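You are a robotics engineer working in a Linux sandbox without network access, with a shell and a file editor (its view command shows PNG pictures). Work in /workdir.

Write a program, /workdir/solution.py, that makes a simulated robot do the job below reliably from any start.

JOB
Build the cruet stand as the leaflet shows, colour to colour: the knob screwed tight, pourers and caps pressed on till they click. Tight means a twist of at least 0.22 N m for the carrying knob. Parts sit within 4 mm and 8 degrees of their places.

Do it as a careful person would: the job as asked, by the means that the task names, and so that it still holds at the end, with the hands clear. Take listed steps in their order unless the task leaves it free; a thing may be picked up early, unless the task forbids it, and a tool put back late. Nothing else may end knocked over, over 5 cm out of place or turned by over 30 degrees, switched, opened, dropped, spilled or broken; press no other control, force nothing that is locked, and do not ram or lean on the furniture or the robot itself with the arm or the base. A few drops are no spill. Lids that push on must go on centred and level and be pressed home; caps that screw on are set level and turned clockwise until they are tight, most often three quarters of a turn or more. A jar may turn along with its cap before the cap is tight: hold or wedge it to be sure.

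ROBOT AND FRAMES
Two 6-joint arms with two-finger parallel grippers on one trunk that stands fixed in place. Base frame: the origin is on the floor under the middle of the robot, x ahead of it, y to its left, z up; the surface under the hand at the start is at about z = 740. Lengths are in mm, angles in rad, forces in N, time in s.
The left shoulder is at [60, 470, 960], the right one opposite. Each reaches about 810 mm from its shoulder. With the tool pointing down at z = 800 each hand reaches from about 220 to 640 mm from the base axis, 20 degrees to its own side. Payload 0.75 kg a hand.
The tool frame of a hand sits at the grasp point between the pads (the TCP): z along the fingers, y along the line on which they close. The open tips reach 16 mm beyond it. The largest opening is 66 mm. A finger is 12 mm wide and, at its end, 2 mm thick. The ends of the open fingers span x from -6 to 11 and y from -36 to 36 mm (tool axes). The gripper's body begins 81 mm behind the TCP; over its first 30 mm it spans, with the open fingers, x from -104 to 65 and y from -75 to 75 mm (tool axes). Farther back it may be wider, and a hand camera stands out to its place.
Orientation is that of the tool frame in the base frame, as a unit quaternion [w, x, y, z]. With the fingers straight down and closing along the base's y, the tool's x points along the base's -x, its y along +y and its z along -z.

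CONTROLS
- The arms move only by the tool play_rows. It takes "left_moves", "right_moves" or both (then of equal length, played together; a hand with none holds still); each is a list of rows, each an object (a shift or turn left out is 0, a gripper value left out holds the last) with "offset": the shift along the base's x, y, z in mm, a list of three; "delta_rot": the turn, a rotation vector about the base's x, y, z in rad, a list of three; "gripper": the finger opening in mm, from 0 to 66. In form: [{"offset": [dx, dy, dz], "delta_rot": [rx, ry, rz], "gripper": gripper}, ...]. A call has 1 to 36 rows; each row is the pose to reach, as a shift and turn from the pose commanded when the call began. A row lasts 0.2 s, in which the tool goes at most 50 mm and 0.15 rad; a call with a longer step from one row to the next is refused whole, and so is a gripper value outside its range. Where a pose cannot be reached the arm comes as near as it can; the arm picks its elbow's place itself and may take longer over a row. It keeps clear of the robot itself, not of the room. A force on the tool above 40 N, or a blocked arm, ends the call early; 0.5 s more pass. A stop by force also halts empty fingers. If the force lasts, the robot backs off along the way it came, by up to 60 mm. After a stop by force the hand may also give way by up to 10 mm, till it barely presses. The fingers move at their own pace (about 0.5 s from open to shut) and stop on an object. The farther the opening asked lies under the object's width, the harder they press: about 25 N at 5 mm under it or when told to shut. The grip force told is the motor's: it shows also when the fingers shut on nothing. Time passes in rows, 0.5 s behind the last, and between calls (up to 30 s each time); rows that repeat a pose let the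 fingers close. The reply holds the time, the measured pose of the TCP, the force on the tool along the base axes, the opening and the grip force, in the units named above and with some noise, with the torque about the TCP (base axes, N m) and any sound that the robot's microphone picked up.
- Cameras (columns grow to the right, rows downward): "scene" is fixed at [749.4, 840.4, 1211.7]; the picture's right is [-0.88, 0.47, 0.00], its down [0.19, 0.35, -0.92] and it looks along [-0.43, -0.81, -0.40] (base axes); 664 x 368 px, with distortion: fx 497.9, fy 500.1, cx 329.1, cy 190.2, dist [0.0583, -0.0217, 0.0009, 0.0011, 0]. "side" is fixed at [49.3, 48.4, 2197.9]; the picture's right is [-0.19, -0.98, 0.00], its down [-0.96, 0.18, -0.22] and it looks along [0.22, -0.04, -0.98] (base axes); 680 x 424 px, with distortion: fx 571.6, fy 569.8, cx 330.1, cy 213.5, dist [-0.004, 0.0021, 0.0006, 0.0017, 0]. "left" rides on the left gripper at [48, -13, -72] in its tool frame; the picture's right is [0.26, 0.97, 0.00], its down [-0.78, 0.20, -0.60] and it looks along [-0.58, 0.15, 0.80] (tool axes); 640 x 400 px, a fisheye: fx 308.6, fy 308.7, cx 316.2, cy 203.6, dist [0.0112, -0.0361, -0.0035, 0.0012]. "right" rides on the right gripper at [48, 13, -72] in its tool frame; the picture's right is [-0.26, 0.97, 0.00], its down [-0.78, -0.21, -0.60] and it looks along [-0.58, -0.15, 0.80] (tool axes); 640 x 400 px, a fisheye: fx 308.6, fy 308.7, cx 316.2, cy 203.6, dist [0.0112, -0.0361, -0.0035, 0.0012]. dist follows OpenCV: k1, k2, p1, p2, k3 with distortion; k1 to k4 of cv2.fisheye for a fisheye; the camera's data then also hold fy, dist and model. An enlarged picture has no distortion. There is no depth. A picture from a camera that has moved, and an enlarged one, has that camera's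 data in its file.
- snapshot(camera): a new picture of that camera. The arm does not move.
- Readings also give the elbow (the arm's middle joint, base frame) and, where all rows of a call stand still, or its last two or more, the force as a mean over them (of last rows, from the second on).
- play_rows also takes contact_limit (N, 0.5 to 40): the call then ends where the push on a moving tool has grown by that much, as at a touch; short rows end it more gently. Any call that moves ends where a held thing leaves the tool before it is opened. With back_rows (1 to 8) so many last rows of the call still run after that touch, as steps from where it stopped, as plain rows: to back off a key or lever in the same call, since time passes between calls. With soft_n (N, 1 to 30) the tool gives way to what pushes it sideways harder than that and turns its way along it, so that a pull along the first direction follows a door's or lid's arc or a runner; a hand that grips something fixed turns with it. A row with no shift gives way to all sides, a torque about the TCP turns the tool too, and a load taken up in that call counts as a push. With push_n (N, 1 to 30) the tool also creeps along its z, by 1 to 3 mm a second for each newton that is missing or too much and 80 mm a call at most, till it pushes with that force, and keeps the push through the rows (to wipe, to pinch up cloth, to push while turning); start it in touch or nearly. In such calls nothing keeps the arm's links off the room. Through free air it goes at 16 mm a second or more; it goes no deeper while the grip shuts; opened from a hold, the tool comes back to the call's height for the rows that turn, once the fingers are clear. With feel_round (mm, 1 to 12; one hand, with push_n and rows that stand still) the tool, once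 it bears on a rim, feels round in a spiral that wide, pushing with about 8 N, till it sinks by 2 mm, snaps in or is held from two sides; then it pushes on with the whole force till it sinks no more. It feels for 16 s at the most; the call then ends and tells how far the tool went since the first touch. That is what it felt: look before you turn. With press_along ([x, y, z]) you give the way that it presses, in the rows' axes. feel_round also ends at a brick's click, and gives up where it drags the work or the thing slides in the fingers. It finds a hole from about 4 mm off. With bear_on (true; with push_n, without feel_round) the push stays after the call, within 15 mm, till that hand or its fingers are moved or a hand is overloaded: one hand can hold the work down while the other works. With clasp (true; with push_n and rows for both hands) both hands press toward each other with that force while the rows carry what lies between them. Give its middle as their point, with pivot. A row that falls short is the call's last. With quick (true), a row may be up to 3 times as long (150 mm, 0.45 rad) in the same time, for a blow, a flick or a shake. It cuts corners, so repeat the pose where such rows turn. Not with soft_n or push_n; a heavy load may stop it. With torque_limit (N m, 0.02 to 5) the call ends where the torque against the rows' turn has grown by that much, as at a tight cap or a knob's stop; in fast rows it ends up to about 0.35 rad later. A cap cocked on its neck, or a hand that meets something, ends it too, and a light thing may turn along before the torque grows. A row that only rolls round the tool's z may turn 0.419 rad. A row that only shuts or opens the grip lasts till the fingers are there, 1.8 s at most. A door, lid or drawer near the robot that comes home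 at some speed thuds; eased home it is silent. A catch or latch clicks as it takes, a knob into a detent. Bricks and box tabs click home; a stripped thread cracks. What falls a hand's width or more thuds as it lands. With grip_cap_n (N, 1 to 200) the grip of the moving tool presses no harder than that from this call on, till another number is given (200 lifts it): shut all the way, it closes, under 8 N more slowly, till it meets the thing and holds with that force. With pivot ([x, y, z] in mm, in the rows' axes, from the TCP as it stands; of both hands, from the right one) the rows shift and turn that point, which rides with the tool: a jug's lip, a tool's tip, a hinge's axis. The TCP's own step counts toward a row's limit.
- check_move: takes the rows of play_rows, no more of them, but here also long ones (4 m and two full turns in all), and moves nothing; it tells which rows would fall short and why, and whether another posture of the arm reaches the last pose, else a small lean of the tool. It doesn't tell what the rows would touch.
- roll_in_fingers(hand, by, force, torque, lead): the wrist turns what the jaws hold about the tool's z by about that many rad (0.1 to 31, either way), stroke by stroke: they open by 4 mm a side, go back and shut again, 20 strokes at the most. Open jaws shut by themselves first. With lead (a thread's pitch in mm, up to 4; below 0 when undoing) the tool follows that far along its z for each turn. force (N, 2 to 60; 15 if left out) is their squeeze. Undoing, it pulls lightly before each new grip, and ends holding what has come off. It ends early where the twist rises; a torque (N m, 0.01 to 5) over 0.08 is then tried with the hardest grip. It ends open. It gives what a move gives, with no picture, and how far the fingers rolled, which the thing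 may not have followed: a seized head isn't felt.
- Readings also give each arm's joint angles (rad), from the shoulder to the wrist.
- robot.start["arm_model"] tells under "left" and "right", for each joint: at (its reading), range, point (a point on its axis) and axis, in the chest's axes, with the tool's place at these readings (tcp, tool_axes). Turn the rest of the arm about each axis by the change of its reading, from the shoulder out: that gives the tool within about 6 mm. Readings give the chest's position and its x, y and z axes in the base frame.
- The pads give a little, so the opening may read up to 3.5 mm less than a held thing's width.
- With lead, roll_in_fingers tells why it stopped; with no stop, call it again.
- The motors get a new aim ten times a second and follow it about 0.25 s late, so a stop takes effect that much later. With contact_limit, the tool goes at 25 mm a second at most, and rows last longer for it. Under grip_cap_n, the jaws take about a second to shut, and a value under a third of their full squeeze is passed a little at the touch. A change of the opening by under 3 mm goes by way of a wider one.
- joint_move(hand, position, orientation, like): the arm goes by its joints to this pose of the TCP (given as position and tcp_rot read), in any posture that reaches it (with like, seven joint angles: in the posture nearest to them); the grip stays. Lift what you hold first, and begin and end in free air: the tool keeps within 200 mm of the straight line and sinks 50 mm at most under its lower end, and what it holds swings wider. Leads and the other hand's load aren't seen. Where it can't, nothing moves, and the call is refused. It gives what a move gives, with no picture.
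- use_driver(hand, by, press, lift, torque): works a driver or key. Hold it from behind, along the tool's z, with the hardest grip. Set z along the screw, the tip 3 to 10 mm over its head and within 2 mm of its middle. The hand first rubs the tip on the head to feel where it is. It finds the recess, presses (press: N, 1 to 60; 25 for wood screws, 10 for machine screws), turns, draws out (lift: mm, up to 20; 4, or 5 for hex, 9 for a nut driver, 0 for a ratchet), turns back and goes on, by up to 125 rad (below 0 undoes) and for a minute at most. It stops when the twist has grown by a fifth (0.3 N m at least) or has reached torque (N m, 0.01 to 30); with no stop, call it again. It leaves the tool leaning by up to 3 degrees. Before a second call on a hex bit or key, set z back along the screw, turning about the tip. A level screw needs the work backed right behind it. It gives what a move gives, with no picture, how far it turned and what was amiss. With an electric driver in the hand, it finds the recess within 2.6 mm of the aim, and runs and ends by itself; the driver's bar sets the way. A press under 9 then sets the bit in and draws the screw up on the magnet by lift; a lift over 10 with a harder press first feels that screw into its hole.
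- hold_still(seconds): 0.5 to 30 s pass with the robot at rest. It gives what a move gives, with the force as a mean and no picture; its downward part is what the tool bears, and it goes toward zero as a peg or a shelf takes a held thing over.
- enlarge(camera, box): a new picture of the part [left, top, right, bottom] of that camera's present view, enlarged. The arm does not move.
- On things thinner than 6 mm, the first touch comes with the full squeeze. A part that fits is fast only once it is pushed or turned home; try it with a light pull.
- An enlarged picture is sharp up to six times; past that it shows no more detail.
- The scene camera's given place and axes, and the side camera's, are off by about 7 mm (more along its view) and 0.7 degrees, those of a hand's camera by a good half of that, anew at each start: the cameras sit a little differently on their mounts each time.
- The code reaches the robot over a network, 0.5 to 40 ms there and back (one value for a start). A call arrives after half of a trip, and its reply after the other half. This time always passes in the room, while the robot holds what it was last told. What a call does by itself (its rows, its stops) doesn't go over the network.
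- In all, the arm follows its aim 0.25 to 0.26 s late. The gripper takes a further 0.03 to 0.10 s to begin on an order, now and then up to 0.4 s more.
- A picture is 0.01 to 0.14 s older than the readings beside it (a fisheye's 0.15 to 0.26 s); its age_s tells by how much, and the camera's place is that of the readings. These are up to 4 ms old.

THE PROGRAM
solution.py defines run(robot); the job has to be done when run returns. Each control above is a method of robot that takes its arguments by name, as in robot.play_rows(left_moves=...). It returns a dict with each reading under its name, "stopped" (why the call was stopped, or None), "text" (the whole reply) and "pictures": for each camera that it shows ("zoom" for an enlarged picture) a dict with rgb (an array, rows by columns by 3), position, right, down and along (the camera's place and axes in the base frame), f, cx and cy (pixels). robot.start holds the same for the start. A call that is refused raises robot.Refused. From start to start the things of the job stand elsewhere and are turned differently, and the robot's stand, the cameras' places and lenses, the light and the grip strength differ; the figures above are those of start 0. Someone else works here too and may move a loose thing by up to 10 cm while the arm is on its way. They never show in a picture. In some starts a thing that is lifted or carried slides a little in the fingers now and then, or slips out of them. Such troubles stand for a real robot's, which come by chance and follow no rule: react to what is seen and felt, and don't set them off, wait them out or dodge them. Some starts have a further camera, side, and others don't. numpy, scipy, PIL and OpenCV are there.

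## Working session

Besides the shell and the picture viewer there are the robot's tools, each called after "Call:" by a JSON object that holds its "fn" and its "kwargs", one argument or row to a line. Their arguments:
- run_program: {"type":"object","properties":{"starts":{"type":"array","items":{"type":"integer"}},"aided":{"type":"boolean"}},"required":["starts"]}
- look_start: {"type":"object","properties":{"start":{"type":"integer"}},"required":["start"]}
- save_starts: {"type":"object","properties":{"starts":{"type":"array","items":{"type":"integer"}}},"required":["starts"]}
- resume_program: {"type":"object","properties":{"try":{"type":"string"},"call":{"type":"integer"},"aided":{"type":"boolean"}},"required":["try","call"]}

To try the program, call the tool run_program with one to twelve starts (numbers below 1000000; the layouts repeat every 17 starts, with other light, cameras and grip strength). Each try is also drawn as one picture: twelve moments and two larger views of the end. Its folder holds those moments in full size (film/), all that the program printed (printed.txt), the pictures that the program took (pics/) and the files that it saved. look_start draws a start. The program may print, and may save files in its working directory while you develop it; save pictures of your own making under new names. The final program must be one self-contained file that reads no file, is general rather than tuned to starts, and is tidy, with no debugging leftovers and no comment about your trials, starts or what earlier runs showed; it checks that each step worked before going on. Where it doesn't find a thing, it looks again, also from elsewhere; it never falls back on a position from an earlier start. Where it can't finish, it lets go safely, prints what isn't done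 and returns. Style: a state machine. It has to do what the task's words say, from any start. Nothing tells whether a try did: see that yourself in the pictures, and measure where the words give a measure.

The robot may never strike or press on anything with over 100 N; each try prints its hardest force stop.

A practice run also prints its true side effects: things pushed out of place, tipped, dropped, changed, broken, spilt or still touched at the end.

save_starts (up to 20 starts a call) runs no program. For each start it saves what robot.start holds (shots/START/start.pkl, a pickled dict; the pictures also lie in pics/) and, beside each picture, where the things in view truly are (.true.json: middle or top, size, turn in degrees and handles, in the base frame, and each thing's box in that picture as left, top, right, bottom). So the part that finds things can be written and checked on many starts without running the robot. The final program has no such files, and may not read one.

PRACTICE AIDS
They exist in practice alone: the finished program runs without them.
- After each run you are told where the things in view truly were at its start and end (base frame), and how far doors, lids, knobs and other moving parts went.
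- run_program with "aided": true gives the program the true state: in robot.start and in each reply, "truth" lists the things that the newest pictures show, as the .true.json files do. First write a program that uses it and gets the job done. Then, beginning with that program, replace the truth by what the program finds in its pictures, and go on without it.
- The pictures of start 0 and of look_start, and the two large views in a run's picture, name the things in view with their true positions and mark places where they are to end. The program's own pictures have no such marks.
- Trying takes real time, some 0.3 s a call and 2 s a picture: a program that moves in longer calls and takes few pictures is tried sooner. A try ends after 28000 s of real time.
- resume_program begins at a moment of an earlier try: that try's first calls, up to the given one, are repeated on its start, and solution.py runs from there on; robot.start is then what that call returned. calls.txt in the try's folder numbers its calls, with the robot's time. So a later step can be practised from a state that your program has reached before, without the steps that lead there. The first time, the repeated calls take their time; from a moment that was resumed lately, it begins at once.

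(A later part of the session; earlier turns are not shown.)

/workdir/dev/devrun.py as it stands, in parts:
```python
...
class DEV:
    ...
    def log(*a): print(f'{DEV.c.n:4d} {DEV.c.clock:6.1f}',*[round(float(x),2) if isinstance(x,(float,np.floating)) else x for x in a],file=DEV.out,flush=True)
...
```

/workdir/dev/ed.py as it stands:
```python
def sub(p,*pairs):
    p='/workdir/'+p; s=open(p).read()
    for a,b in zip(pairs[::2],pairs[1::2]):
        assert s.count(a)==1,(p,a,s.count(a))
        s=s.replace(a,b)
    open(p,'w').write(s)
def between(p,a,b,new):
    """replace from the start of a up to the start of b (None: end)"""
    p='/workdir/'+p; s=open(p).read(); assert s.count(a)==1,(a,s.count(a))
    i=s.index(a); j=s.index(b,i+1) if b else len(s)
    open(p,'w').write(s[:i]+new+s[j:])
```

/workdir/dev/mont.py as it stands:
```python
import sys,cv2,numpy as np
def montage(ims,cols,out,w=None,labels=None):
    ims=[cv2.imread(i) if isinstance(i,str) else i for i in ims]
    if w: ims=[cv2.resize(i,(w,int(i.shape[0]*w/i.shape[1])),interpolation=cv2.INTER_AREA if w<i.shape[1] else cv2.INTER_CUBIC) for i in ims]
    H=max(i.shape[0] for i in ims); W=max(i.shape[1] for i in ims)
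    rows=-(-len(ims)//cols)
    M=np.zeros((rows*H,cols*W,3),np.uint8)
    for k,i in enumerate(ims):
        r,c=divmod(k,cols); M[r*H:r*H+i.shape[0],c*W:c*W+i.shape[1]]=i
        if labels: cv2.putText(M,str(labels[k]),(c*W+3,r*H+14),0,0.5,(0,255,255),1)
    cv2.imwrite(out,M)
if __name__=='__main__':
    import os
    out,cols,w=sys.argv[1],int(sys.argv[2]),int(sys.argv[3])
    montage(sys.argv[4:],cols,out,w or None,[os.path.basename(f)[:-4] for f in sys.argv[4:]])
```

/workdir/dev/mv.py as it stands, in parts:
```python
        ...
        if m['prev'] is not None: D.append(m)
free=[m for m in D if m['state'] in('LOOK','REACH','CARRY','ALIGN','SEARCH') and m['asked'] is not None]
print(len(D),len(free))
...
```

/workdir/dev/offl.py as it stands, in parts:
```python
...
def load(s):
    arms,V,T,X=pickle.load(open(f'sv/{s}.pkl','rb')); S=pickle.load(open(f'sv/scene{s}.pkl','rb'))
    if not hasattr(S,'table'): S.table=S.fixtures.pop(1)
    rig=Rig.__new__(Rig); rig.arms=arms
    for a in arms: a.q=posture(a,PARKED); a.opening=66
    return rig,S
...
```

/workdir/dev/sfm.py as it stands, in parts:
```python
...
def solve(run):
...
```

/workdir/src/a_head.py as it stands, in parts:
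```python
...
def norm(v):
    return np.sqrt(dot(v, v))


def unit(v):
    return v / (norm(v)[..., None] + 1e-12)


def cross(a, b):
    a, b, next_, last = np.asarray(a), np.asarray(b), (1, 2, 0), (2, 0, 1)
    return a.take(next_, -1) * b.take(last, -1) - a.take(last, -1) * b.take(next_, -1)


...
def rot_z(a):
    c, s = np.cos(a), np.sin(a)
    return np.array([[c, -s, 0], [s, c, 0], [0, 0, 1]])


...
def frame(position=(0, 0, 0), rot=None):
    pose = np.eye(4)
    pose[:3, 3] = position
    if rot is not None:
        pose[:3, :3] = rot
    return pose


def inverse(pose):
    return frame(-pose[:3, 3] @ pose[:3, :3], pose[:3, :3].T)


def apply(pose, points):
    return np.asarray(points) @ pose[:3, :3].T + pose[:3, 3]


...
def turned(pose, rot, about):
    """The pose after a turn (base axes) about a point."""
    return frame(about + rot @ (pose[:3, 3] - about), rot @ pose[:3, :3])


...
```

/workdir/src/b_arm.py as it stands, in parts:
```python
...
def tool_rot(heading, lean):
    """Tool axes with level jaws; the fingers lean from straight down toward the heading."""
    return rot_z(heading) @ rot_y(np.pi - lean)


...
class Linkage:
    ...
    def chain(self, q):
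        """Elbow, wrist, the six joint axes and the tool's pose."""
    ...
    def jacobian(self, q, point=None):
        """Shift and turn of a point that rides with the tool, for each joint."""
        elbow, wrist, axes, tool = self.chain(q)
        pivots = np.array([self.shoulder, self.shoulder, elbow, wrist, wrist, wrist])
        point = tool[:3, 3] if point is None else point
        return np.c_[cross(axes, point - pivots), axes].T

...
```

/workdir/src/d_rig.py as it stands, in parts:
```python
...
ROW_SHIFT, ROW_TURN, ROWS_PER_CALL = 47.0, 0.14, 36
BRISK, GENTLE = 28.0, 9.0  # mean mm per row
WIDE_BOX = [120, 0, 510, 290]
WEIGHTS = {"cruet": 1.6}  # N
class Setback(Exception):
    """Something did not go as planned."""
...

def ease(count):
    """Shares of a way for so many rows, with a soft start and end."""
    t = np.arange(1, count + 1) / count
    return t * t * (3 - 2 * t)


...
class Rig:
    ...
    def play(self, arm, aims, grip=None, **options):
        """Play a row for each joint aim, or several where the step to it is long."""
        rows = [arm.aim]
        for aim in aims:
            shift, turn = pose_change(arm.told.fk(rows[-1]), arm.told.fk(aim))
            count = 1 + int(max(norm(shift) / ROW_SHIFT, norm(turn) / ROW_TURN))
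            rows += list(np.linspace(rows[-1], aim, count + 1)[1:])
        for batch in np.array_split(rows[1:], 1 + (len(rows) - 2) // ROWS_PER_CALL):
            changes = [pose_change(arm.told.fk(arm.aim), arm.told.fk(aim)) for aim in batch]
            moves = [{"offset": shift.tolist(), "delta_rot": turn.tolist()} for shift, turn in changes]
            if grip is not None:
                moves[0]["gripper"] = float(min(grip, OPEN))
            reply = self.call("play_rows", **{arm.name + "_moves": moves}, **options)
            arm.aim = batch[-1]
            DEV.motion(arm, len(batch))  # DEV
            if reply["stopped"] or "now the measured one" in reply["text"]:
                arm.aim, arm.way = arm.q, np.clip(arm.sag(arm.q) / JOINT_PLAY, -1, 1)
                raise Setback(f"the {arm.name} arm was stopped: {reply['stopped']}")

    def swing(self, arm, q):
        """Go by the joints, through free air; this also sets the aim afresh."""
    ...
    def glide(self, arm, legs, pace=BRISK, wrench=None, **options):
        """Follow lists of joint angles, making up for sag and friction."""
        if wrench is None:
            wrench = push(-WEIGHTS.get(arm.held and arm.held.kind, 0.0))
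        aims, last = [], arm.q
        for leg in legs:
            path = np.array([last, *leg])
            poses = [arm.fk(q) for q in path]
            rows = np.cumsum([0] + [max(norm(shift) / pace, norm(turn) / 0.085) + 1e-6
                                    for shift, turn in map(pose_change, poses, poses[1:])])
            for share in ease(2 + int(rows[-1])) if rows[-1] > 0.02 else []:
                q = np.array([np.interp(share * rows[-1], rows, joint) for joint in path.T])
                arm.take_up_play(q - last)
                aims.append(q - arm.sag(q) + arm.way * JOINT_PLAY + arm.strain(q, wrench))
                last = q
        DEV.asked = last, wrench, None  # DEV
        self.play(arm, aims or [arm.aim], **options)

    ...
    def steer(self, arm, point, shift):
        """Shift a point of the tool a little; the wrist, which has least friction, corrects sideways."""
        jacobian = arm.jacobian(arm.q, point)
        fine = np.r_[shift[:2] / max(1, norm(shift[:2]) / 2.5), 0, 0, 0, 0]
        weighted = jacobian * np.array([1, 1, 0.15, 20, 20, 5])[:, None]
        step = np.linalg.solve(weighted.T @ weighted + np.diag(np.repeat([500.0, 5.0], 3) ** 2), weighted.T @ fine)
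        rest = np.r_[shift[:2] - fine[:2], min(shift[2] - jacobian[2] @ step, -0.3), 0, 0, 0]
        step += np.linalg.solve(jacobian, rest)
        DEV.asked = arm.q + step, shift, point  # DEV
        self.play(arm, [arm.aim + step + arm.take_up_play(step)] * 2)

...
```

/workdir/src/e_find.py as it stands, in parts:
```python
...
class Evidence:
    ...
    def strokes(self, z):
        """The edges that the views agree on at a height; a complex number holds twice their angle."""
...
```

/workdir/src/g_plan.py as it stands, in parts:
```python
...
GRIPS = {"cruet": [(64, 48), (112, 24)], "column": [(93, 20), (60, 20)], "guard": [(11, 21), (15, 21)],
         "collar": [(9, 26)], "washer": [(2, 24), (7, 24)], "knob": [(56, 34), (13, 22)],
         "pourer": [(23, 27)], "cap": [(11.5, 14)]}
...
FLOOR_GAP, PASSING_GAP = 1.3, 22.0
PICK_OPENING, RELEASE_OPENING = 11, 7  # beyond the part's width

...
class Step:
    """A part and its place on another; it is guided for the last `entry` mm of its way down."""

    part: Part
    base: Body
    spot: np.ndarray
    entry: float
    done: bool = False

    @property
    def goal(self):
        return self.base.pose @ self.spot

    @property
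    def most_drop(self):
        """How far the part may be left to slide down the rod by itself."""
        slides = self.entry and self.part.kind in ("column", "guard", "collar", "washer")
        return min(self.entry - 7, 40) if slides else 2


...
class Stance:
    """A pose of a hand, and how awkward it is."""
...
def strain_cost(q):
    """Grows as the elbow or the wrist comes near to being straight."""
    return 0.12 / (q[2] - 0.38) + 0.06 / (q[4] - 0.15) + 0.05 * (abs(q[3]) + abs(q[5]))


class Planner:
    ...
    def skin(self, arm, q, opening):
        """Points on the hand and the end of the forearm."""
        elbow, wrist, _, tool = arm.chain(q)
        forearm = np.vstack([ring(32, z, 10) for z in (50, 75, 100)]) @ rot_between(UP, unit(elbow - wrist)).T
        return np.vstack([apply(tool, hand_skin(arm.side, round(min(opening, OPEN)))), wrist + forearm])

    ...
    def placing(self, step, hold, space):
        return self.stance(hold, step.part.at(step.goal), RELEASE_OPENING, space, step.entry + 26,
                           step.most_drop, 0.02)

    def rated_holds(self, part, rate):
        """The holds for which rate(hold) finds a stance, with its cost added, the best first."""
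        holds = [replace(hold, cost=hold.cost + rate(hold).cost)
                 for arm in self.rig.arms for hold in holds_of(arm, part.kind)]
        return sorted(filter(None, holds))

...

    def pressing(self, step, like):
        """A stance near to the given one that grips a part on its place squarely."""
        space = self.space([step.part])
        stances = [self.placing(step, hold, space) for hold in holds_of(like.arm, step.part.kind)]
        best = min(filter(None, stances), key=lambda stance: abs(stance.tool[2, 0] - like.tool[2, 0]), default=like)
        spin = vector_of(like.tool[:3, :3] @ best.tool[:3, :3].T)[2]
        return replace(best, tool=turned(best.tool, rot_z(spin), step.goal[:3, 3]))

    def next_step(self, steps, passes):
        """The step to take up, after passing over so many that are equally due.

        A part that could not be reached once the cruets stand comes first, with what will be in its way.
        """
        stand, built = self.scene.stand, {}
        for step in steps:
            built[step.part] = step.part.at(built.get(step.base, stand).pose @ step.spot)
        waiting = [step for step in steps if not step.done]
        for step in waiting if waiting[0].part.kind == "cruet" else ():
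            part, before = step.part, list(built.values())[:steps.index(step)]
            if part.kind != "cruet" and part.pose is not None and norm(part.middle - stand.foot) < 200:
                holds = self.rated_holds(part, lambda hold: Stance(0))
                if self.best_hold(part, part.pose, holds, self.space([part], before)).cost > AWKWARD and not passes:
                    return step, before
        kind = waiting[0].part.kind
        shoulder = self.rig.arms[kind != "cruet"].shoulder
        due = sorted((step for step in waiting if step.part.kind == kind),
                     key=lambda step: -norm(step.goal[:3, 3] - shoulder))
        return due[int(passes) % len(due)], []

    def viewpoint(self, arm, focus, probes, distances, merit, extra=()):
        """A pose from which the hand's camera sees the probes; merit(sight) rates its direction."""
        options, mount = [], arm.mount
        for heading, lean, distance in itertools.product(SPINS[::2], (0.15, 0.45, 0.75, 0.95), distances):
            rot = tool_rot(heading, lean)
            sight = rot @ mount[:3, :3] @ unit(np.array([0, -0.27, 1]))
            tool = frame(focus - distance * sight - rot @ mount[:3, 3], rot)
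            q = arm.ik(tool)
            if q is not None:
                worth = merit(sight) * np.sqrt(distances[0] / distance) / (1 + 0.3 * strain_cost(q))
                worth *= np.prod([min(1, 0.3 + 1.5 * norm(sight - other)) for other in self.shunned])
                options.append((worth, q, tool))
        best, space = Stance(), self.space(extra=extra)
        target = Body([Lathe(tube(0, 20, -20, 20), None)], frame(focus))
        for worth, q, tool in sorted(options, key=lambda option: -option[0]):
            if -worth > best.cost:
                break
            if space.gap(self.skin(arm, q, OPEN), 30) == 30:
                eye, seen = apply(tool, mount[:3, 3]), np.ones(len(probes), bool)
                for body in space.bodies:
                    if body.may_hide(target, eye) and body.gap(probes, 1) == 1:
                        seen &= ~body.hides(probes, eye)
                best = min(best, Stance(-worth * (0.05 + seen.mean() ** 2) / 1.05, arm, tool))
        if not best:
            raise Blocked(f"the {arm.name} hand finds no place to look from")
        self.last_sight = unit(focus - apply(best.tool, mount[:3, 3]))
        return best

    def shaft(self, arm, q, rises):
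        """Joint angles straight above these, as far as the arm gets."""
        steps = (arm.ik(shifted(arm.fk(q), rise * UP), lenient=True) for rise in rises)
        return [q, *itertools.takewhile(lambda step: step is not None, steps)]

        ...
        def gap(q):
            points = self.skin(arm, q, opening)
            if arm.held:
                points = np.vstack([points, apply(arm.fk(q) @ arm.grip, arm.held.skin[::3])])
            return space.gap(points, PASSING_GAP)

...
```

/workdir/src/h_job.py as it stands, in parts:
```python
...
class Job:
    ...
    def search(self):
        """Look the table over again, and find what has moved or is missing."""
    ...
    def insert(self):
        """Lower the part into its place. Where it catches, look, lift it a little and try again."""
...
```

```bash
cd /workdir; for s in 238 239 240; do tail -1 runs/019_start$s/log.txt | cut -c1-260; done; python - <<'E'
import re,collections
for s in (238,):
    L=[l.split() for l in open(f'runs/019_start{s}/log.txt') if ' == ' in l]
    T=collections.defaultdict(lambda:[0,0,0])
    for a,b in zip(L,L[1:]):
        t=T[a[3]]; t[0]+=float(b[1])-float(a[1]); t[1]+=float(b[-1])-float(a[-1]); t[2]+=int(b[0])-int(a[0])
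    print({k:[round(x) for x in v] for k,v in T.items()})
E
sed -n '100,135p' runs/019_start238/calls.txt | cut -c1-110; python - <<'E'
import sys; sys.path.insert(0,'/workdir/dev')
import glob,json
for s in range(17):
    for f in glob.glob(f'/workdir/shots/{s}/pics/*scene.true.json')[:1]:
        d=json.load(open(f)); d=d if isinstance(d,list) else d.get('things',d)
        print(s,[t['centre'][:2] for t in d if t['name']=='cruet stand'],end='; ')
E
```

```text
 993 1601.0 END real 3367.58 cpu 167.54 {'joint_move': array([32. , 34.4]), 'hold_still': array([171. , 291.9]), 'enlarge': array([261. , 326.6]), 'play_rows': array([ 529. , 2455.4])}
 654  924.5 END real 1926.9 cpu 119.84 {'joint_move': array([32., 36.]), 'hold_still': array([118. , 195.5]), 'enlarge': array([173., 211.]), 'play_rows': array([ 331. , 1266.4])}
 701 1011.3 END real 2010.51 cpu 145.95 {'joint_move': array([32. , 37.9]), 'hold_still': array([127. , 193.6]), 'enlarge': array([171. , 205.5]), 'play_rows': array([ 360. , 1329.7])}
{'SURVEY': [76, 191, 88], 'CHOOSE': [0, 11, 0], 'LOOK': [255, 279, 73], 'REACH': [184, 263, 57], 'GRASP': [117, 146, 102], 'SET_DOWN': [15, 24, 9], 'RELEASE': [68, 128, 54], 'CARRY': [280, 485, 92], 'ALIGN': [102, 283, 177], 'INSERT': [136, 354, 159], 'CHECK': [18, 68, 51], 'SCREW': [304, 1013, 103], 'PRESS': [29, 105, 25]}
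100 135.4 s play_rows
101 136.6 s play_rows
102 137.9 s play_rows
103 145.4 s play_rows
104 146.6 s play_rows
105 147.5 s play_rows
106 148.5 s play_rows
107 149.4 s play_rows
108 150.4 s play_rows
109 151.3 s play_rows
110 152.3 s play_rows
111 153.2 s play_rows
112 154.2 s play_rows
113 155.3 s play_rows
114 156.9 s play_rows
115 164.3 s play_rows
116 165.3 s hold_still
117 165.4 s enlarge
118 174.2 s play_rows
119 175.2 s hold_still
120 175.2 s enlarge
121 176.8 s play_rows
122 177.7 s play_rows
123 178.7 s play_rows
124 179.8 s play_rows
125 181.2 s play_rows
126 187.5 s play_rows
127 188.5 s hold_still
128 188.6 s enlarge
129 196.8 s play_rows
130 197.8 s hold_still
131 197.9 s enlarge
132 197.9 s enlarge
133 199.7 s play_rows
134 200.7 s play_rows
135 201.6 s play_rows
0 [[436.0, 30.0]]; 1 [[513.0, 20.0]]; 2 [[447.0, -52.0]]; 3 [[459.0, -5.0]]; 4 [[478.0, -23.0]]; 5 [[497.0, 0.0]]; 6 [[486.0, 30.0]]; 7 [[455.0, -18.0]]; 8 [[470.0, -15.0]]; 9 [[498.0, 39.0]]; 10 [[519.0, -15.0]]; 11 [[445.0, -12.0]]; 12 [[499.0, -74.0]]; 13 [[428.0, 30.0]]; 14 [[439.0, -70.0]]; 15 [[502.0, 12.0]]; 16 [[474.0, 1.0]]; 
```

```bash
cd /workdir; grep -n -B12 -A6 "steps farther" runs/019_start240/log.txt | head -48 | cut -c1-330
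```

```text
431- 642  949.9 place r0.7 l30 h49 w34
432- 642  949.9 watch l-1.1 l54 h-80 w0
433- 645  955.9 stand | stand m0.46 d[2.7 2.1 1.2] t0.3 
434- 646  957.5 == ALIGN knob real 1912
435- 649  958.5 measure | knob m0.81/0.73/0.89 d[ -0.3  -0.7 -11.9] t3.9 | stand m0.15/0.12/0.19 d[-1.8 -2.1  0.3] t0.0 | link [-0.6  0.8  0.6]
436- 649  958.5 SETBACK the stand is not where it was
437- 649  958.5 == RECOVER knob real 1920
438- 650  960.3 == SEARCH knob real 1928
439- 651  961.6 !! play_rows ['stopped in row 4 (right hand): the held thing left the tool; the commanded pose is now the measured one']
440- 651  961.6 SETBACK the left arm was stopped: stopped in row 4 (right hand): the held thing left the tool; the commanded pose is now the measured one
441- 651  961.6 == RECOVER knob real 1932
442- 652  963.2 == SEARCH knob real 1934
443: 693 1011.3 SETBACK a move was refused: row 1 steps farther than a row can; nothing moved
444- 693 1011.3 == RECOVER knob real 2008
445- 693 1011.3 == CHOOSE knob real 2008
446- 693 1011.3 == LOOK knob real 2008
447: 694 1011.3 SETBACK a move was refused: row 1 steps farther than a row can; nothing moved
448- 694 1011.3 == RECOVER knob real 2008
449- 694 1011.3 == CHOOSE knob real 2008
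450- 694 1011.3 == LOOK knob real 2008
451: 695 1011.3 SETBACK a move was refused: row 1 steps farther than a row can; nothing moved
452- 695 1011.3 == RECOVER knob real 2009
453- 695 1011.3 == SEARCH knob real 2009
454: 696 1011.3 SETBACK a move was refused: row 1 steps farther than a row can; nothing moved
455- 696 1011.3 == RECOVER knob real 2009
456- 696 1011.3 == CHOOSE knob real 2009
457- 696 1011.3 == LOOK knob real 2009
458: 697 1011.3 SETBACK a move was refused: row 1 steps farther than a row can; nothing moved
459- 697 1011.3 == RECOVER knob real 2009
460- 697 1011.3 == CHOOSE knob real 2009
461- 697 1011.3 == LOOK knob real 2009
462: 698 1011.3 SETBACK a move was refused: row 1 steps farther than a row can; nothing moved
463- 698 1011.3 == RECOVER knob real 2010
464- 698 1011.3 == SEARCH knob real 2010
465: 699 1011.3 SETBACK a move was refused: row 1 steps farther than a row can; nothing moved
466- 699 1011.3 == RECOVER knob real 2010
467- 699 1011.3 == CHOOSE knob real 2010
468- 699 1011.3 == LOOK knob real 2010
469: 700 1011.3 SETBACK a move was refused: row 1 steps farther than a row can; nothing moved
470- 700 1011.3 == RECOVER knob real 2010
471- 700 1011.3 == GIVE_UP knob real 2010
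472- 701 1011.3 END real 2010.51 cpu 145.95 {'joint_move': array([32. , 37.9]), 'hold_still': array([127. , 193.6]), 'enlarge': array([171. , 205.5]), 'play_rows': array([ 360. , 1329.7])}
```

```bash
cd /workdir/dev; export OMP_NUM_THREADS=1 OPENBLAS_NUM_THREADS=1; python - <<'E'
from lib import *
np.set_printoptions(precision=2,suppress=True,linewidth=200)
for s in (238,239,240):
    arms,M=pickle.load(open(f'/workdir/runs/019_start{s}/moves.pkl','rb'))
    k=0
    for m in M:
        if abs(m['q']-m['aim']).max()>0.06 and k<8: k+=1; print(s,m['n'],m['state'],m['arm'],m['rows'],m['aim'],m['q']-m['aim'])
    r=[(b['rows'],b['t']-a['t']-.5-.2*b['rows']) for a,b in zip(M,M[1:]) if b['n']==a['n']+1 and b['rows']>10 and b['state']!='SCREW']
    r=np.array(r); print(len(r),r.mean(0),np.percentile(r[:,1],[10,50,90]))
E
sed -n '650,694p' /workdir/runs/019_start240/calls.txt | awk '{printf "%s:%s ",$2,substr($4,1,4)}'
```

```text
48 [24.4   0.17] [0.1 0.2 0.2]
20 [22.85  0.14] [-0.    0.15  0.21]
240 651 SEARCH left 22 [-0.21 -0.39  2.05  0.03  1.48 -0.23] [-0.43  0.73 -0.32 -1.16 -0.8   1.74]
240 658 SEARCH left 10 [-0.86  0.71  0.78  0.59  1.9  -1.56] [-0.01  0.07 -0.11  0.03  0.07  0.07]
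240 661 SEARCH left 10 [-0.69  0.71  0.84  0.79  1.87 -2.1 ] [-0.01  0.09 -0.12  0.03  0.07  0.08]
240 664 SEARCH left 13 [-1.28  0.56  0.96  0.6   1.83 -1.89] [ 0.    0.09 -0.12  0.03  0.07  0.06]
240 673 SEARCH left 19 [-0.77  0.65  0.75 -0.23  1.07  1.28] [-0.    0.04 -0.07 -0.02  0.04  0.01]
240 676 SEARCH left 6 [-0.5   0.51  0.87 -0.45  1.37  1.81] [ 0.    0.07 -0.08 -0.02  0.04 -0.  ]
240 679 SEARCH left 12 [-0.15  0.71  0.62  0.03  1.8   1.94] [-0.    0.1  -0.19 -0.03  0.12  0.01]
240 682 SEARCH left 4 [-0.19  0.53  0.93  0.03  1.67  1.7 ] [ 0.03  0.34 -0.66 -0.03  0.35  0.23]
29 [21.48  0.01] [-0.   0.1  0.2]
960.3:play 961.6:play 963.2:play 968.0:play 971.9:play 974.0:play 975.0:hold 975.0:enla 977.5:play 978.5:hold 978.5:enla 981.1:play 982.1:hold 982.1:enla 985.3:play 986.3:hold 986.3:enla 988.9:play 989.9:hold 989.9:enla 992.9:play 993.9:hold 993.9:enla 998.2:play 999.2:hold 999.2:enla 1001.0:play 1002.0:hold 1002.0:enla 1004.9:play 1005.9:hold 1006.0:enla 1006.8:play 1007.8:hold 1007.8:enla 1008.5:play 1009.5:hold 1009.5:enla 1010.3:play 1011.3:hold 1011.3:enla 
```

```bash
cd /workdir; ls runs/019_start238 | head -20; tail -5 runs/019_start238/printed.txt; cat src/b_shapes.py | sed -n '150,255p'
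```

```text
calls.txt
ck
film
film.png
log.txt
look
moves.pkl
pics
printed.txt
solution.py
survey88.pkl
The red pourer is in its place.
The green cap is in its place.
The blue cap is in its place.
The yellow cap is in its place.
The red cap is in its place.
    match: float = 0.0  # the share of its edges that the last fit found
    view_matches: np.ndarray = None

    @cached_property
    def bounds(self):
        return (np.min([p.low for p in self.pieces], 0), np.max([p.high for p in self.pieces], 0))

    @cached_property
    def radius(self):
        return norm(self.bounds[1] - self.bounds[0]) / 2

    @cached_property
    def skin(self):
        return np.vstack([piece.skin(5.0) for piece in self.pieces])

    @property
    def height(self):
        return self.bounds[1][2]

    @property
    def foot(self):
        return self.pose[:3, 3]

    @property
    def axis(self):
        return self.pose[:3, 2]

    @property
    def middle(self):
        return apply(self.pose, (self.bounds[0] + self.bounds[1]) / 2)

    def gap(self, points, limit=FAR):
        """The distance of the nearest of these points, or the limit if that is less."""
        local = (points - self.foot) @ self.pose[:3, :3]
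        local = local[((local > self.bounds[0] - limit) & (local < self.bounds[1] + limit)).all(1)]
        if not len(local):
            return limit
        return min(limit, *(piece.distance(local).min() for piece in self.pieces))

    def hides(self, points, eye):
        hidden = np.zeros(len(points), bool)
        points, eye = (points - self.foot) @ self.pose[:3, :3], (eye - self.foot) @ self.pose[:3, :3]
        sight = unit(points - eye)
        for piece in self.pieces:
            if piece.colour != "glass":
                toward, size = (piece.low + piece.high) / 2 - eye, piece.high - piece.low
                near = toward @ toward - (sight @ toward) ** 2 < size @ size / 4
                if near.any():
                    hidden[near] |= piece.hides(points[near], eye)
        return hidden

    def may_hide(self, other, eye):
        own, aim = self.middle - eye, other.middle - eye
        share = min(1.0, max(0.0, own @ aim / (aim @ aim)))
        return norm(own - share * aim) < self.radius + share * other.radius


class Space:
    """The free space between some bodies."""

    def __init__(self, bodies):
        self.bodies = bodies
        boxes = np.array([apply(b.pose, list(itertools.product(*zip(*b.bounds)))) for b in bodies])
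        self.low, self.high = boxes.min(1), boxes.max(1)

    def gap(self, points, limit):
        near = ((self.low < points.max(0) + limit) & (self.high > points.min(0) - limit)).all(1)
        return min([limit] + [body.gap(points, limit) for body in itertools.compress(self.bodies, near)])


# Sections of a finger: z, least and most x, and its two faces measured from the pad.
FINGER = [(15.5, -2.5, 9, 0, 2), (0, -7, 12, 1, 9), (-30, -19.5, 19.5, 3, 23),
          (-52, -27, 28.5, 4.5, 27.5), (-75, -23, 23, 5, 31)]


@lru_cache(maxsize=None)
def finger_blocks(opening):
    return [Block([(x, side * (opening / 2 + y), z) for z, *row in FINGER
                   for x in row[:2] for y in row[2:]]) for side in (-1, 1)]


@lru_cache(maxsize=None)
def palm_blocks(side):
    """The rail, the motor, the bracket, the wrist and, last, the camera."""
    bracket = [(-104, -96), (-116, -119), (-75, -139), (-38, -136), (-38, -120)]
    return [Block.box((-30, 26), (-77, 77), (-100, -73)),
            Block.box((-42, 20), (-28, 28), (-137, -85)),
            Block([(x, y, z) for x, z in bracket for y in (-28, 28)]),
            Block(np.vstack([ring(42, -137, 8), ring(42, -228, 8)])),
            Block.box((26, 65), (-25 * side, -2 * side), (-93, -69))]


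@lru_cache(maxsize=None)
def hand_skin(side, opening):
    tips = [block.skin(3.0) for block in finger_blocks(0)]
    fingers = np.vstack([np.vstack([tip[tip[:, 2] > -12], block.skin(6.0)]) + [0, s * opening / 2, 0]
                         for s, tip, block in zip((-1, 1), tips, finger_blocks(0))])
    palm = [block.skin(11.0) for block in palm_blocks(side)]
    return np.vstack([fingers] + [points + 3 * unit(points - points.mean(0)) for points in palm])


def hand_body(arm, tool, opening):
    """The hand as something that blocks a view."""
    return Body(finger_blocks(round(opening)) + palm_blocks(arm.side)[:-1], tool)
```

```bash
cd /workdir/dev; export OMP_NUM_THREADS=1 OPENBLAS_NUM_THREADS=1; sed -i "s/and m\['asked'\] is not None\]/and m['asked'] is not None and abs(m['q']-m['aim']).max()<.05 and m['state']!='SEARCH']/" mv.py; python mv.py 019; sed -n '20,62p' ../runs/019_start238/log.txt | cut -c1-170
```

```text
1130 299
0 159 old 0.03/2.18 new 2.03 [ 0.2  0.4 -0.  -0.3  4.9 -0.1 -0.1  0.1  0.3 -0.5]
1 205 old 0.40/3.93 new 3.37 [14.7 11.4  3.7 -0.1  2.6  5.3 -0.8  2.5  0.7  0.8]
2 226 old -0.60/5.77 new 5.05 [-0.2  6.6  1.7  0.9  4.8  2.6 -1.9  3.1  2.3  2.7]
3 237 old -0.00/5.20 new 3.44 [ 0.   0.   9.7 -1.1  2.7  0.1 -0.4  0.4  0.2 -0.9]
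4 225 old 0.63/4.10 new 3.91 [ 2.3 -1.8  4.7 -1.6  1.1  6.4 -0.8  0.9  0.3  0.9]
5 246 old 0.17/5.16 new 4.85 [-2.   1.7  0.  -2.8  6.1 -0.2 -1.1  1.7  0.3  0.3]
 108  150.4 lower -3 aimed -0.45 [ 0.2  0.  -0.6] [-5.5, 3.9, 5.0]
 109  151.3 lower -3 aimed -3.95 [-0.4 -0.1 -0.4] [-8.3, 5.4, 12.4]
 110  152.3 lower -3 aimed -7.45 [-0.8 -0.2 -0.2] [-8.1, 5.9, 15.9]
 111  153.2 lower -3 aimed -10.95 [-0.9 -0.3  2.8] [-8.9, 7.2, 15.6]
 111  153.2 == RELEASE red cap real 274
 114  156.9 == CHOOSE red cap real 279
 114  156.9 == LOOK red cruet real 280
 117  165.3 look | red cruet m0.76 d[-0.3 -0.5 -0.5] t0.1 | link [0. 0. 0.]
 117  165.3 == REACH red cruet real 288
 117  165.3 pick l0.8 l48 h-94 w48 True
 120  175.2 reach | red cruet m0.72/0.76/0.67 d[ 0.2  0.  -0.1] t0.1 | link [-0.4 -0.   0.1]
 120  175.2 == GRASP red cruet real 300
 121  176.8 grasp miss [-0.4 -0.7 -9.3]
 122  177.7 grasp miss [-1.   0.2 -5.3]
 123  178.7 grasp miss [ 0.3  0.2 -0.5]
 124  179.8 closed 47.2 20.4 48
 125  181.2 == CARRY red cruet real 306
 125  181.2 place l0.9 l48 h-1 w48
 125  181.2 watch r-1.1 l54 h120 w0
 128  188.5 stand | stand m0.76 d[-0.4  0.4  0.1] t0.1 
 129  196.8 == ALIGN red cruet real 327
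 132  197.8 measure | red cruet m0.46/0.40/0.57 d[ 0.3  0.5 -0.9] t0.6 | stand m0.76/0.79/0.73 d[ 0.3 -0.2  0.1] t0.1 | link [ 0.3 -0.4  0.4]
 134  200.7 lower 21 aimed 27.58 [ -0.7  -0.4 -27.3] [1.2, -0.5, 2.1]
 135  201.6 lower 21 aimed 24.08 [  1.    0.1 -22.2] [0.4, 1.6, 2.8]
 136  202.6 lower 21 aimed 21.92 [  0.7   1.  -20.1] [-0.2, 0.9, 2.1]
 139  203.6 measure | red cruet m0.52/0.45/0.64 d[ 0.5 -0.  -0. ] t0.2 | stand m0.73/0.79/0.69 d[-0.3  0.1 -0.1] t0.1 | link [ 0.  -0.5  0.2]
 139  203.6 == INSERT red cruet real 343
 140  205.2 lower 5 aimed 15.54 [  0.7  -2.5 -14.4] [-3.5, 9.7, 1.3]
 141  206.2 lower 5 aimed 12.04 [ -0.5   2.  -14.2] [0.8, -0.7, 2.4]
 142  207.1 lower 5 aimed 8.54 [-0.1 -1.9 -9.5] [-1.3, 3.0, 2.3]
 143  208.1 lower 5 aimed 5.04 [ 0.8  0.6 -4.1] [-1.6, 5.2, 2.1]
 146  209.1 measure | red cruet m0.61/0.49/0.83 d[ 0.6  0.1 -0.1] t0.6 | stand m0.72/0.78/0.68 d[ 0.1  0.1 -0.1] t0.0 | link [-0.2 -0.6  0.1]
 146  209.1 gate 12 1 [ 0.3  0.5 -3.8]
 147  210.7 lower -1 aimed 0.35 [ 1.   1.  -1.9] [-1.0, 2.8, 2.0]
 148  211.7 lower -1 aimed -3.15 [-0.2  0.4  0.9] [-1.0, 2.4, 3.0]
 148  211.7 == RELEASE red cruet real 355
 151  215.2 == CHECK red cruet real 359
 154  216.2 check | red cruet m0.62/0.52/0.77 d[ 0.7 -0.3 -1.4] t0.1 | stand m0.73/0.81/0.68 d[-0.   0.1 -0. ] t0.1 | link [-0.1 -0.5  0.3]
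 154  216.2 checked [-0.5  0.4  1.4] 0.07
 154  216.2 == CHOOSE red cruet real 363
 154  216.2 == LOOK blue cruet real 365
 158  230.1 look | blue cruet m0.69 d[-0.7 -0.   0. ] t0.1 | link [0. 0. 0.]
 158  230.1 == REACH blue cruet real 378
```

```bash
cd /workdir/dev; export OMP_NUM_THREADS=1 OPENBLAS_NUM_THREADS=1; cat > st2.py <<'E'
from lib import *
np.set_printoptions(precision=2,suppress=True,linewidth=200)
D=[]
for f in sum((glob.glob(f'/workdir/runs/{r}*/moves.pkl') for r in sys.argv[1:]),[]):
    arms,M=pickle.load(open(f,'rb')); A={a.name:a for a in arms}; last={}
    for m in M:
        m['A']=A[m['arm']]; m['prev']=last.get(m['arm']); last[m['arm']]=m; m['dir']=f[:-9]
        if m['prev'] is not None and m['state'] not in('SEARCH','RECOVER') and abs(m['q']-m['aim']).max()<.06: D.append(m)
for j in range(6):
    X=[];Y=[]
    for m in D:
        a=m['A']; tau=a.told.jacobian(m['q']).T@np.r_[m['f'],np.array(m['m'])*1e3]
        elbow,wrist,axes,tool=a.chain(m['q']); links=unit(np.array([elbow-a.shoulder,wrist-elbow,tool[:3,2],tool[:3,0]]))
        X.append([tau[j]/1e3,*(axes[j]@cross(links,-UP).T),1]); Y.append((m['q'][j]-m['aim'][j])*1e3)
    X=np.array(X);Y=np.array(Y); c=np.linalg.solve(X.T@X+.1*np.eye(6),X.T@Y); 
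    Z=np.c_[Y,X[:,1:]]; d=np.linalg.solve(Z.T@Z+.1*np.eye(6),Z.T@X[:,0])
    print(j,'k %.0f..%.0f'%(1e3*d[0],1e3/c[0]),c,'res',(Y-X@c).std().round(2),'tau sd',X[:,0].std().round(2))
S=[m for m in D if m['asked'] is not None and m['asked'][2] is not None and m['state'] in('ALIGN','GRASP')]
for first in (0,1):
    R=[]
    for m in S:
        p=m['prev']
        if (p['asked'] is None or p['asked'][2] is None)!=first: continue
        a=m['A']; pt=m['asked'][2]; got=apply(a.fk(m['q'])@inverse(a.fk(p['q'])),pt)-pt
        r=rot_z(m['q'][0]); R.append(np.r_[m['asked'][1]@r,got@r])
    R=np.array(R); print('first',first,len(R))
    for k in range(3): c=np.polyfit(R[:,k],R[:,3+k],1); print('  asked %.2f/%.2f'%(R[:,k].mean(),R[:,k].std()),c,'res %.2f'%(R[:,3+k]-np.polyval(c,R[:,k])).std(),'err %.2f'%(R[:,3+k]-R[:,k]).std())
C=[]
for m in D:
    f=glob.glob(m['dir']+f"look/{m['n']+3:04d}_measure.pkl")
    if f and len(C)<60:
        v=pickle.load(open(f[0],'rb'))[0][0]; C.append(v.tool[:3,3]-m['A'].fk(m['q'])[:3,3])
C=np.array(C); print('creep',C.mean(0),C.std(0),abs(C).max(0))
E
python st2.py 019
```

```text
0 k 104..602 [  1.66   7.65   6.22   4.54 -12.23   0.17] res 3.92 tau sd 1.08
1 k 101..297 [ 3.37  0.83  4.71  6.54 -1.72  8.43] res 8.5 tau sd 1.88
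2 k 161..381 [2.62 0.73 3.52 4.94 1.5  2.85] res 6.79 tau sd 2.39
3 k 8..484 [ 2.07 -2.52 -0.    9.63 -1.63 -0.59] res 5.09 tau sd 0.32
4 k -5..-18223 [-0.05  3.14 -0.94  3.94 -2.08 -0.52] res 5.65 tau sd 1.74
5 k 6..23 [43.12 -8.61 11.54 -0.    0.37  0.27] res 5.46 tau sd 0.08
first 0 108
  asked -0.23/1.21 [1.32 0.1 ] res 0.91 err 0.99
  asked 0.05/0.65 [ 1.41 -0.03] res 0.64 err 0.69
  asked -3.10/1.00 [ 0.85 -0.56] res 1.26 err 1.27
first 1 72
  asked 0.07/1.20 [1.54 0.01] res 1.08 err 1.26
  asked -0.19/0.97 [ 1.34 -0.01] res 0.60 err 0.68
  asked -3.76/0.25 [-0.44 -5.8 ] res 1.24 err 1.29
creep [ 0.13  0.01 -0.06] [0.47 0.41 0.52] [0.93 1.35 1.74]
```

```bash
cd /workdir; cat dev/ed.py; cat > /tmp/e1.py <<'E'
import sys; sys.path.insert(0,'/workdir/dev')
from ed import *
sub('src/d_rig.py',
'BRISK, GENTLE = 28.0, 9.0  # mean mm per row','BRISK, GENTLE = 44.0, 12.0  # mm per row',
'''def ease(count):
    """Shares of a way for so many rows, with a soft start and end."""
    t = np.arange(1, count + 1) / count
    return t * t * (3 - 2 * t)
''','''class Resisted(Setback):
    """A turn has met the twist that it was to stop at."""


def ease(length):
    """Shares of a way that is so many full rows long, with a soft start and end."""
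    middles = np.arange(int(min(length + 3, 2 + 2 * length))) + 0.5
    speeds = np.minimum(2, np.minimum(middles, middles[::-1]))
    return speeds.cumsum() / speeds.sum()
''',
'''                arm.aim, arm.way = arm.q, np.clip(arm.sag(arm.q) / JOINT_PLAY, -1, 1)
                raise Setback(f"the {arm.name} arm was stopped: {reply['stopped']}")
''','''                self.renew_aims()
                resisted = "torque_limit" in options and re.search("torque|twist", reply["stopped"] or "")
                raise (Resisted if resisted else Setback)(f"the {arm.name} arm was {reply['stopped']}")

    def renew_aims(self):
        """After a stop the arms' aims are unknown; tell both to stay where they are."""
        for arm in self.arms:
            arm.aim, arm.way = arm.q, np.zeros(6)
            with suppress(Blocked):
                self.swing(arm, arm.q)
''',
'norm(turn) / 0.085','norm(turn) / 0.132',
'ease(2 + int(rows[-1])) if','ease(rows[-1]) if',
'''        fine = np.r_[shift[:2] / max(1, norm(shift[:2]) / 2.5), 0, 0, 0, 0]
        weighted = jacobian * np.array([1, 1, 0.15, 20, 20, 5])[:, None]
        step = np.linalg.solve(weighted.T @ weighted + np.diag(np.repeat([500.0, 5.0], 3) ** 2), weighted.T @ fine)
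''','''        fine = np.r_[shift[:2] / max(1, norm(shift[:2]) / 3), 0, 0, 0, 0]
        weighted = jacobian * np.array([1, 1, 0.15, 20, 20, 5])[:, None]
        reluctance = np.diag(np.repeat([500.0, 5.0], 3) ** 2)
        step = STEERING_GAIN * np.linalg.solve(weighted.T @ weighted + reluctance, weighted.T @ fine)
''',
'WIDE_BOX = [','STEERING_GAIN = 0.7\nWIDE_BOX = [')
sub('src/g_plan.py',
'''    done: bool = False
''','''    begun: bool = False  # the part is on its place
    fastened: bool = False  # it has clicked or is tight
    done: bool = False
''',
'''                worth = merit(sight) * np.sqrt(distances[0] / distance) / (1 + 0.3 * strain_cost(q))
''','''                worth = merit(sight) * np.sqrt(distances[0] / distance)
                worth /= 1 + 0.5 * strain_cost(q) + 0.12 * norm(q - arm.q)
''',
'''    def shaft(self, arm, q, rises):
''','''    def crowded(self, arm, goal):
        """Whether the other arm is near to this one's way."""
        def bones(arm, q):
            elbow, wrist, _, tool = arm.chain(q)
            return np.vstack([np.linspace(elbow, wrist, 4), np.linspace(wrist, tool[:3, 3], 4)])

        other = self.rig.other(arm)
        own = np.vstack([bones(arm, q) for q in np.linspace(arm.q, goal, 4)[1:]])
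        return norm(own[:, None] - bones(other, other.q)).min() < 190

    def shaft(self, arm, q, rises):
''')
between('src/g_plan.py','    def pressing(self, step, like):','    def next_step(','''    def pressing(self, step):
        """A stance that grips a part on its place."""
        space = self.space([step.part])
        holds = self.rated_holds(step.part, lambda hold: self.placing(step, hold, space))
        return self.placing(step, holds[0], space) if holds else Stance()

    def sweep(self, stance, axis, space):
        """Joint angles that swing a stance clockwise round an upright axis, as far either way as there is room."""
        def postures(angles):
            for angle in angles:
                q = stance.arm.ik(turned(stance.tool, rot_z(angle), axis))
                if q is None or space.gap(self.skin(stance.arm, q, stance.width + STROKE_OPENING), 8) < 8:
                    return
                yield q

        angles = np.radians(np.arange(2, 120, 4))
        return [*postures(angles)][::-1], [*postures(-angles)]

    def screwing(self, step):
        """The stance on the knob's head that allows the longest strokes."""
        best, space, axis = Stance(), self.space([step.part]), step.goal[:3, 3]
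        height, width = GRIPS["knob"][0]
        for arm, lean in itertools.product(self.rig.arms, np.radians(np.arange(30, 73, 6))):
            rot = tool_rot(np.arctan2(*(axis - arm.shoulder)[1::-1]), lean)
            stance = Stance(0, arm, frame(axis + height * UP - rot @ PAD, rot), width)
            length = sum(map(len, self.sweep(stance, axis, space)))
            if length > 4:
                best = min(best, replace(stance, cost=8 * lean - length))
        return best

''')
sub('src/g_plan.py',"PICK_OPENING, RELEASE_OPENING = 11, 7  #","PICK_OPENING, RELEASE_OPENING, STROKE_OPENING = 11, 7, 16  #")
E
python /tmp/e1.py; grep -n "def next_step" -B3 src/g_plan.py
```

```text
def sub(p,*pairs):
    p='/workdir/'+p; s=open(p).read()
    for a,b in zip(pairs[::2],pairs[1::2]):
        assert s.count(a)==1,(p,a,s.count(a))
        s=s.replace(a,b)
    open(p,'w').write(s)
def between(p,a,b,new):
    """replace from the start of a up to the start of b (None: end)"""
    p='/workdir/'+p; s=open(p).read(); assert s.count(a)==1,(a,s.count(a))
    i=s.index(a); j=s.index(b,i+1) if b else len(s)
    open(p,'w').write(s[:i]+new+s[j:])
238-                best = min(best, replace(stance, cost=8 * lean - length))
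239-        return best
240-
241:    def next_step(self, steps, passes):
```

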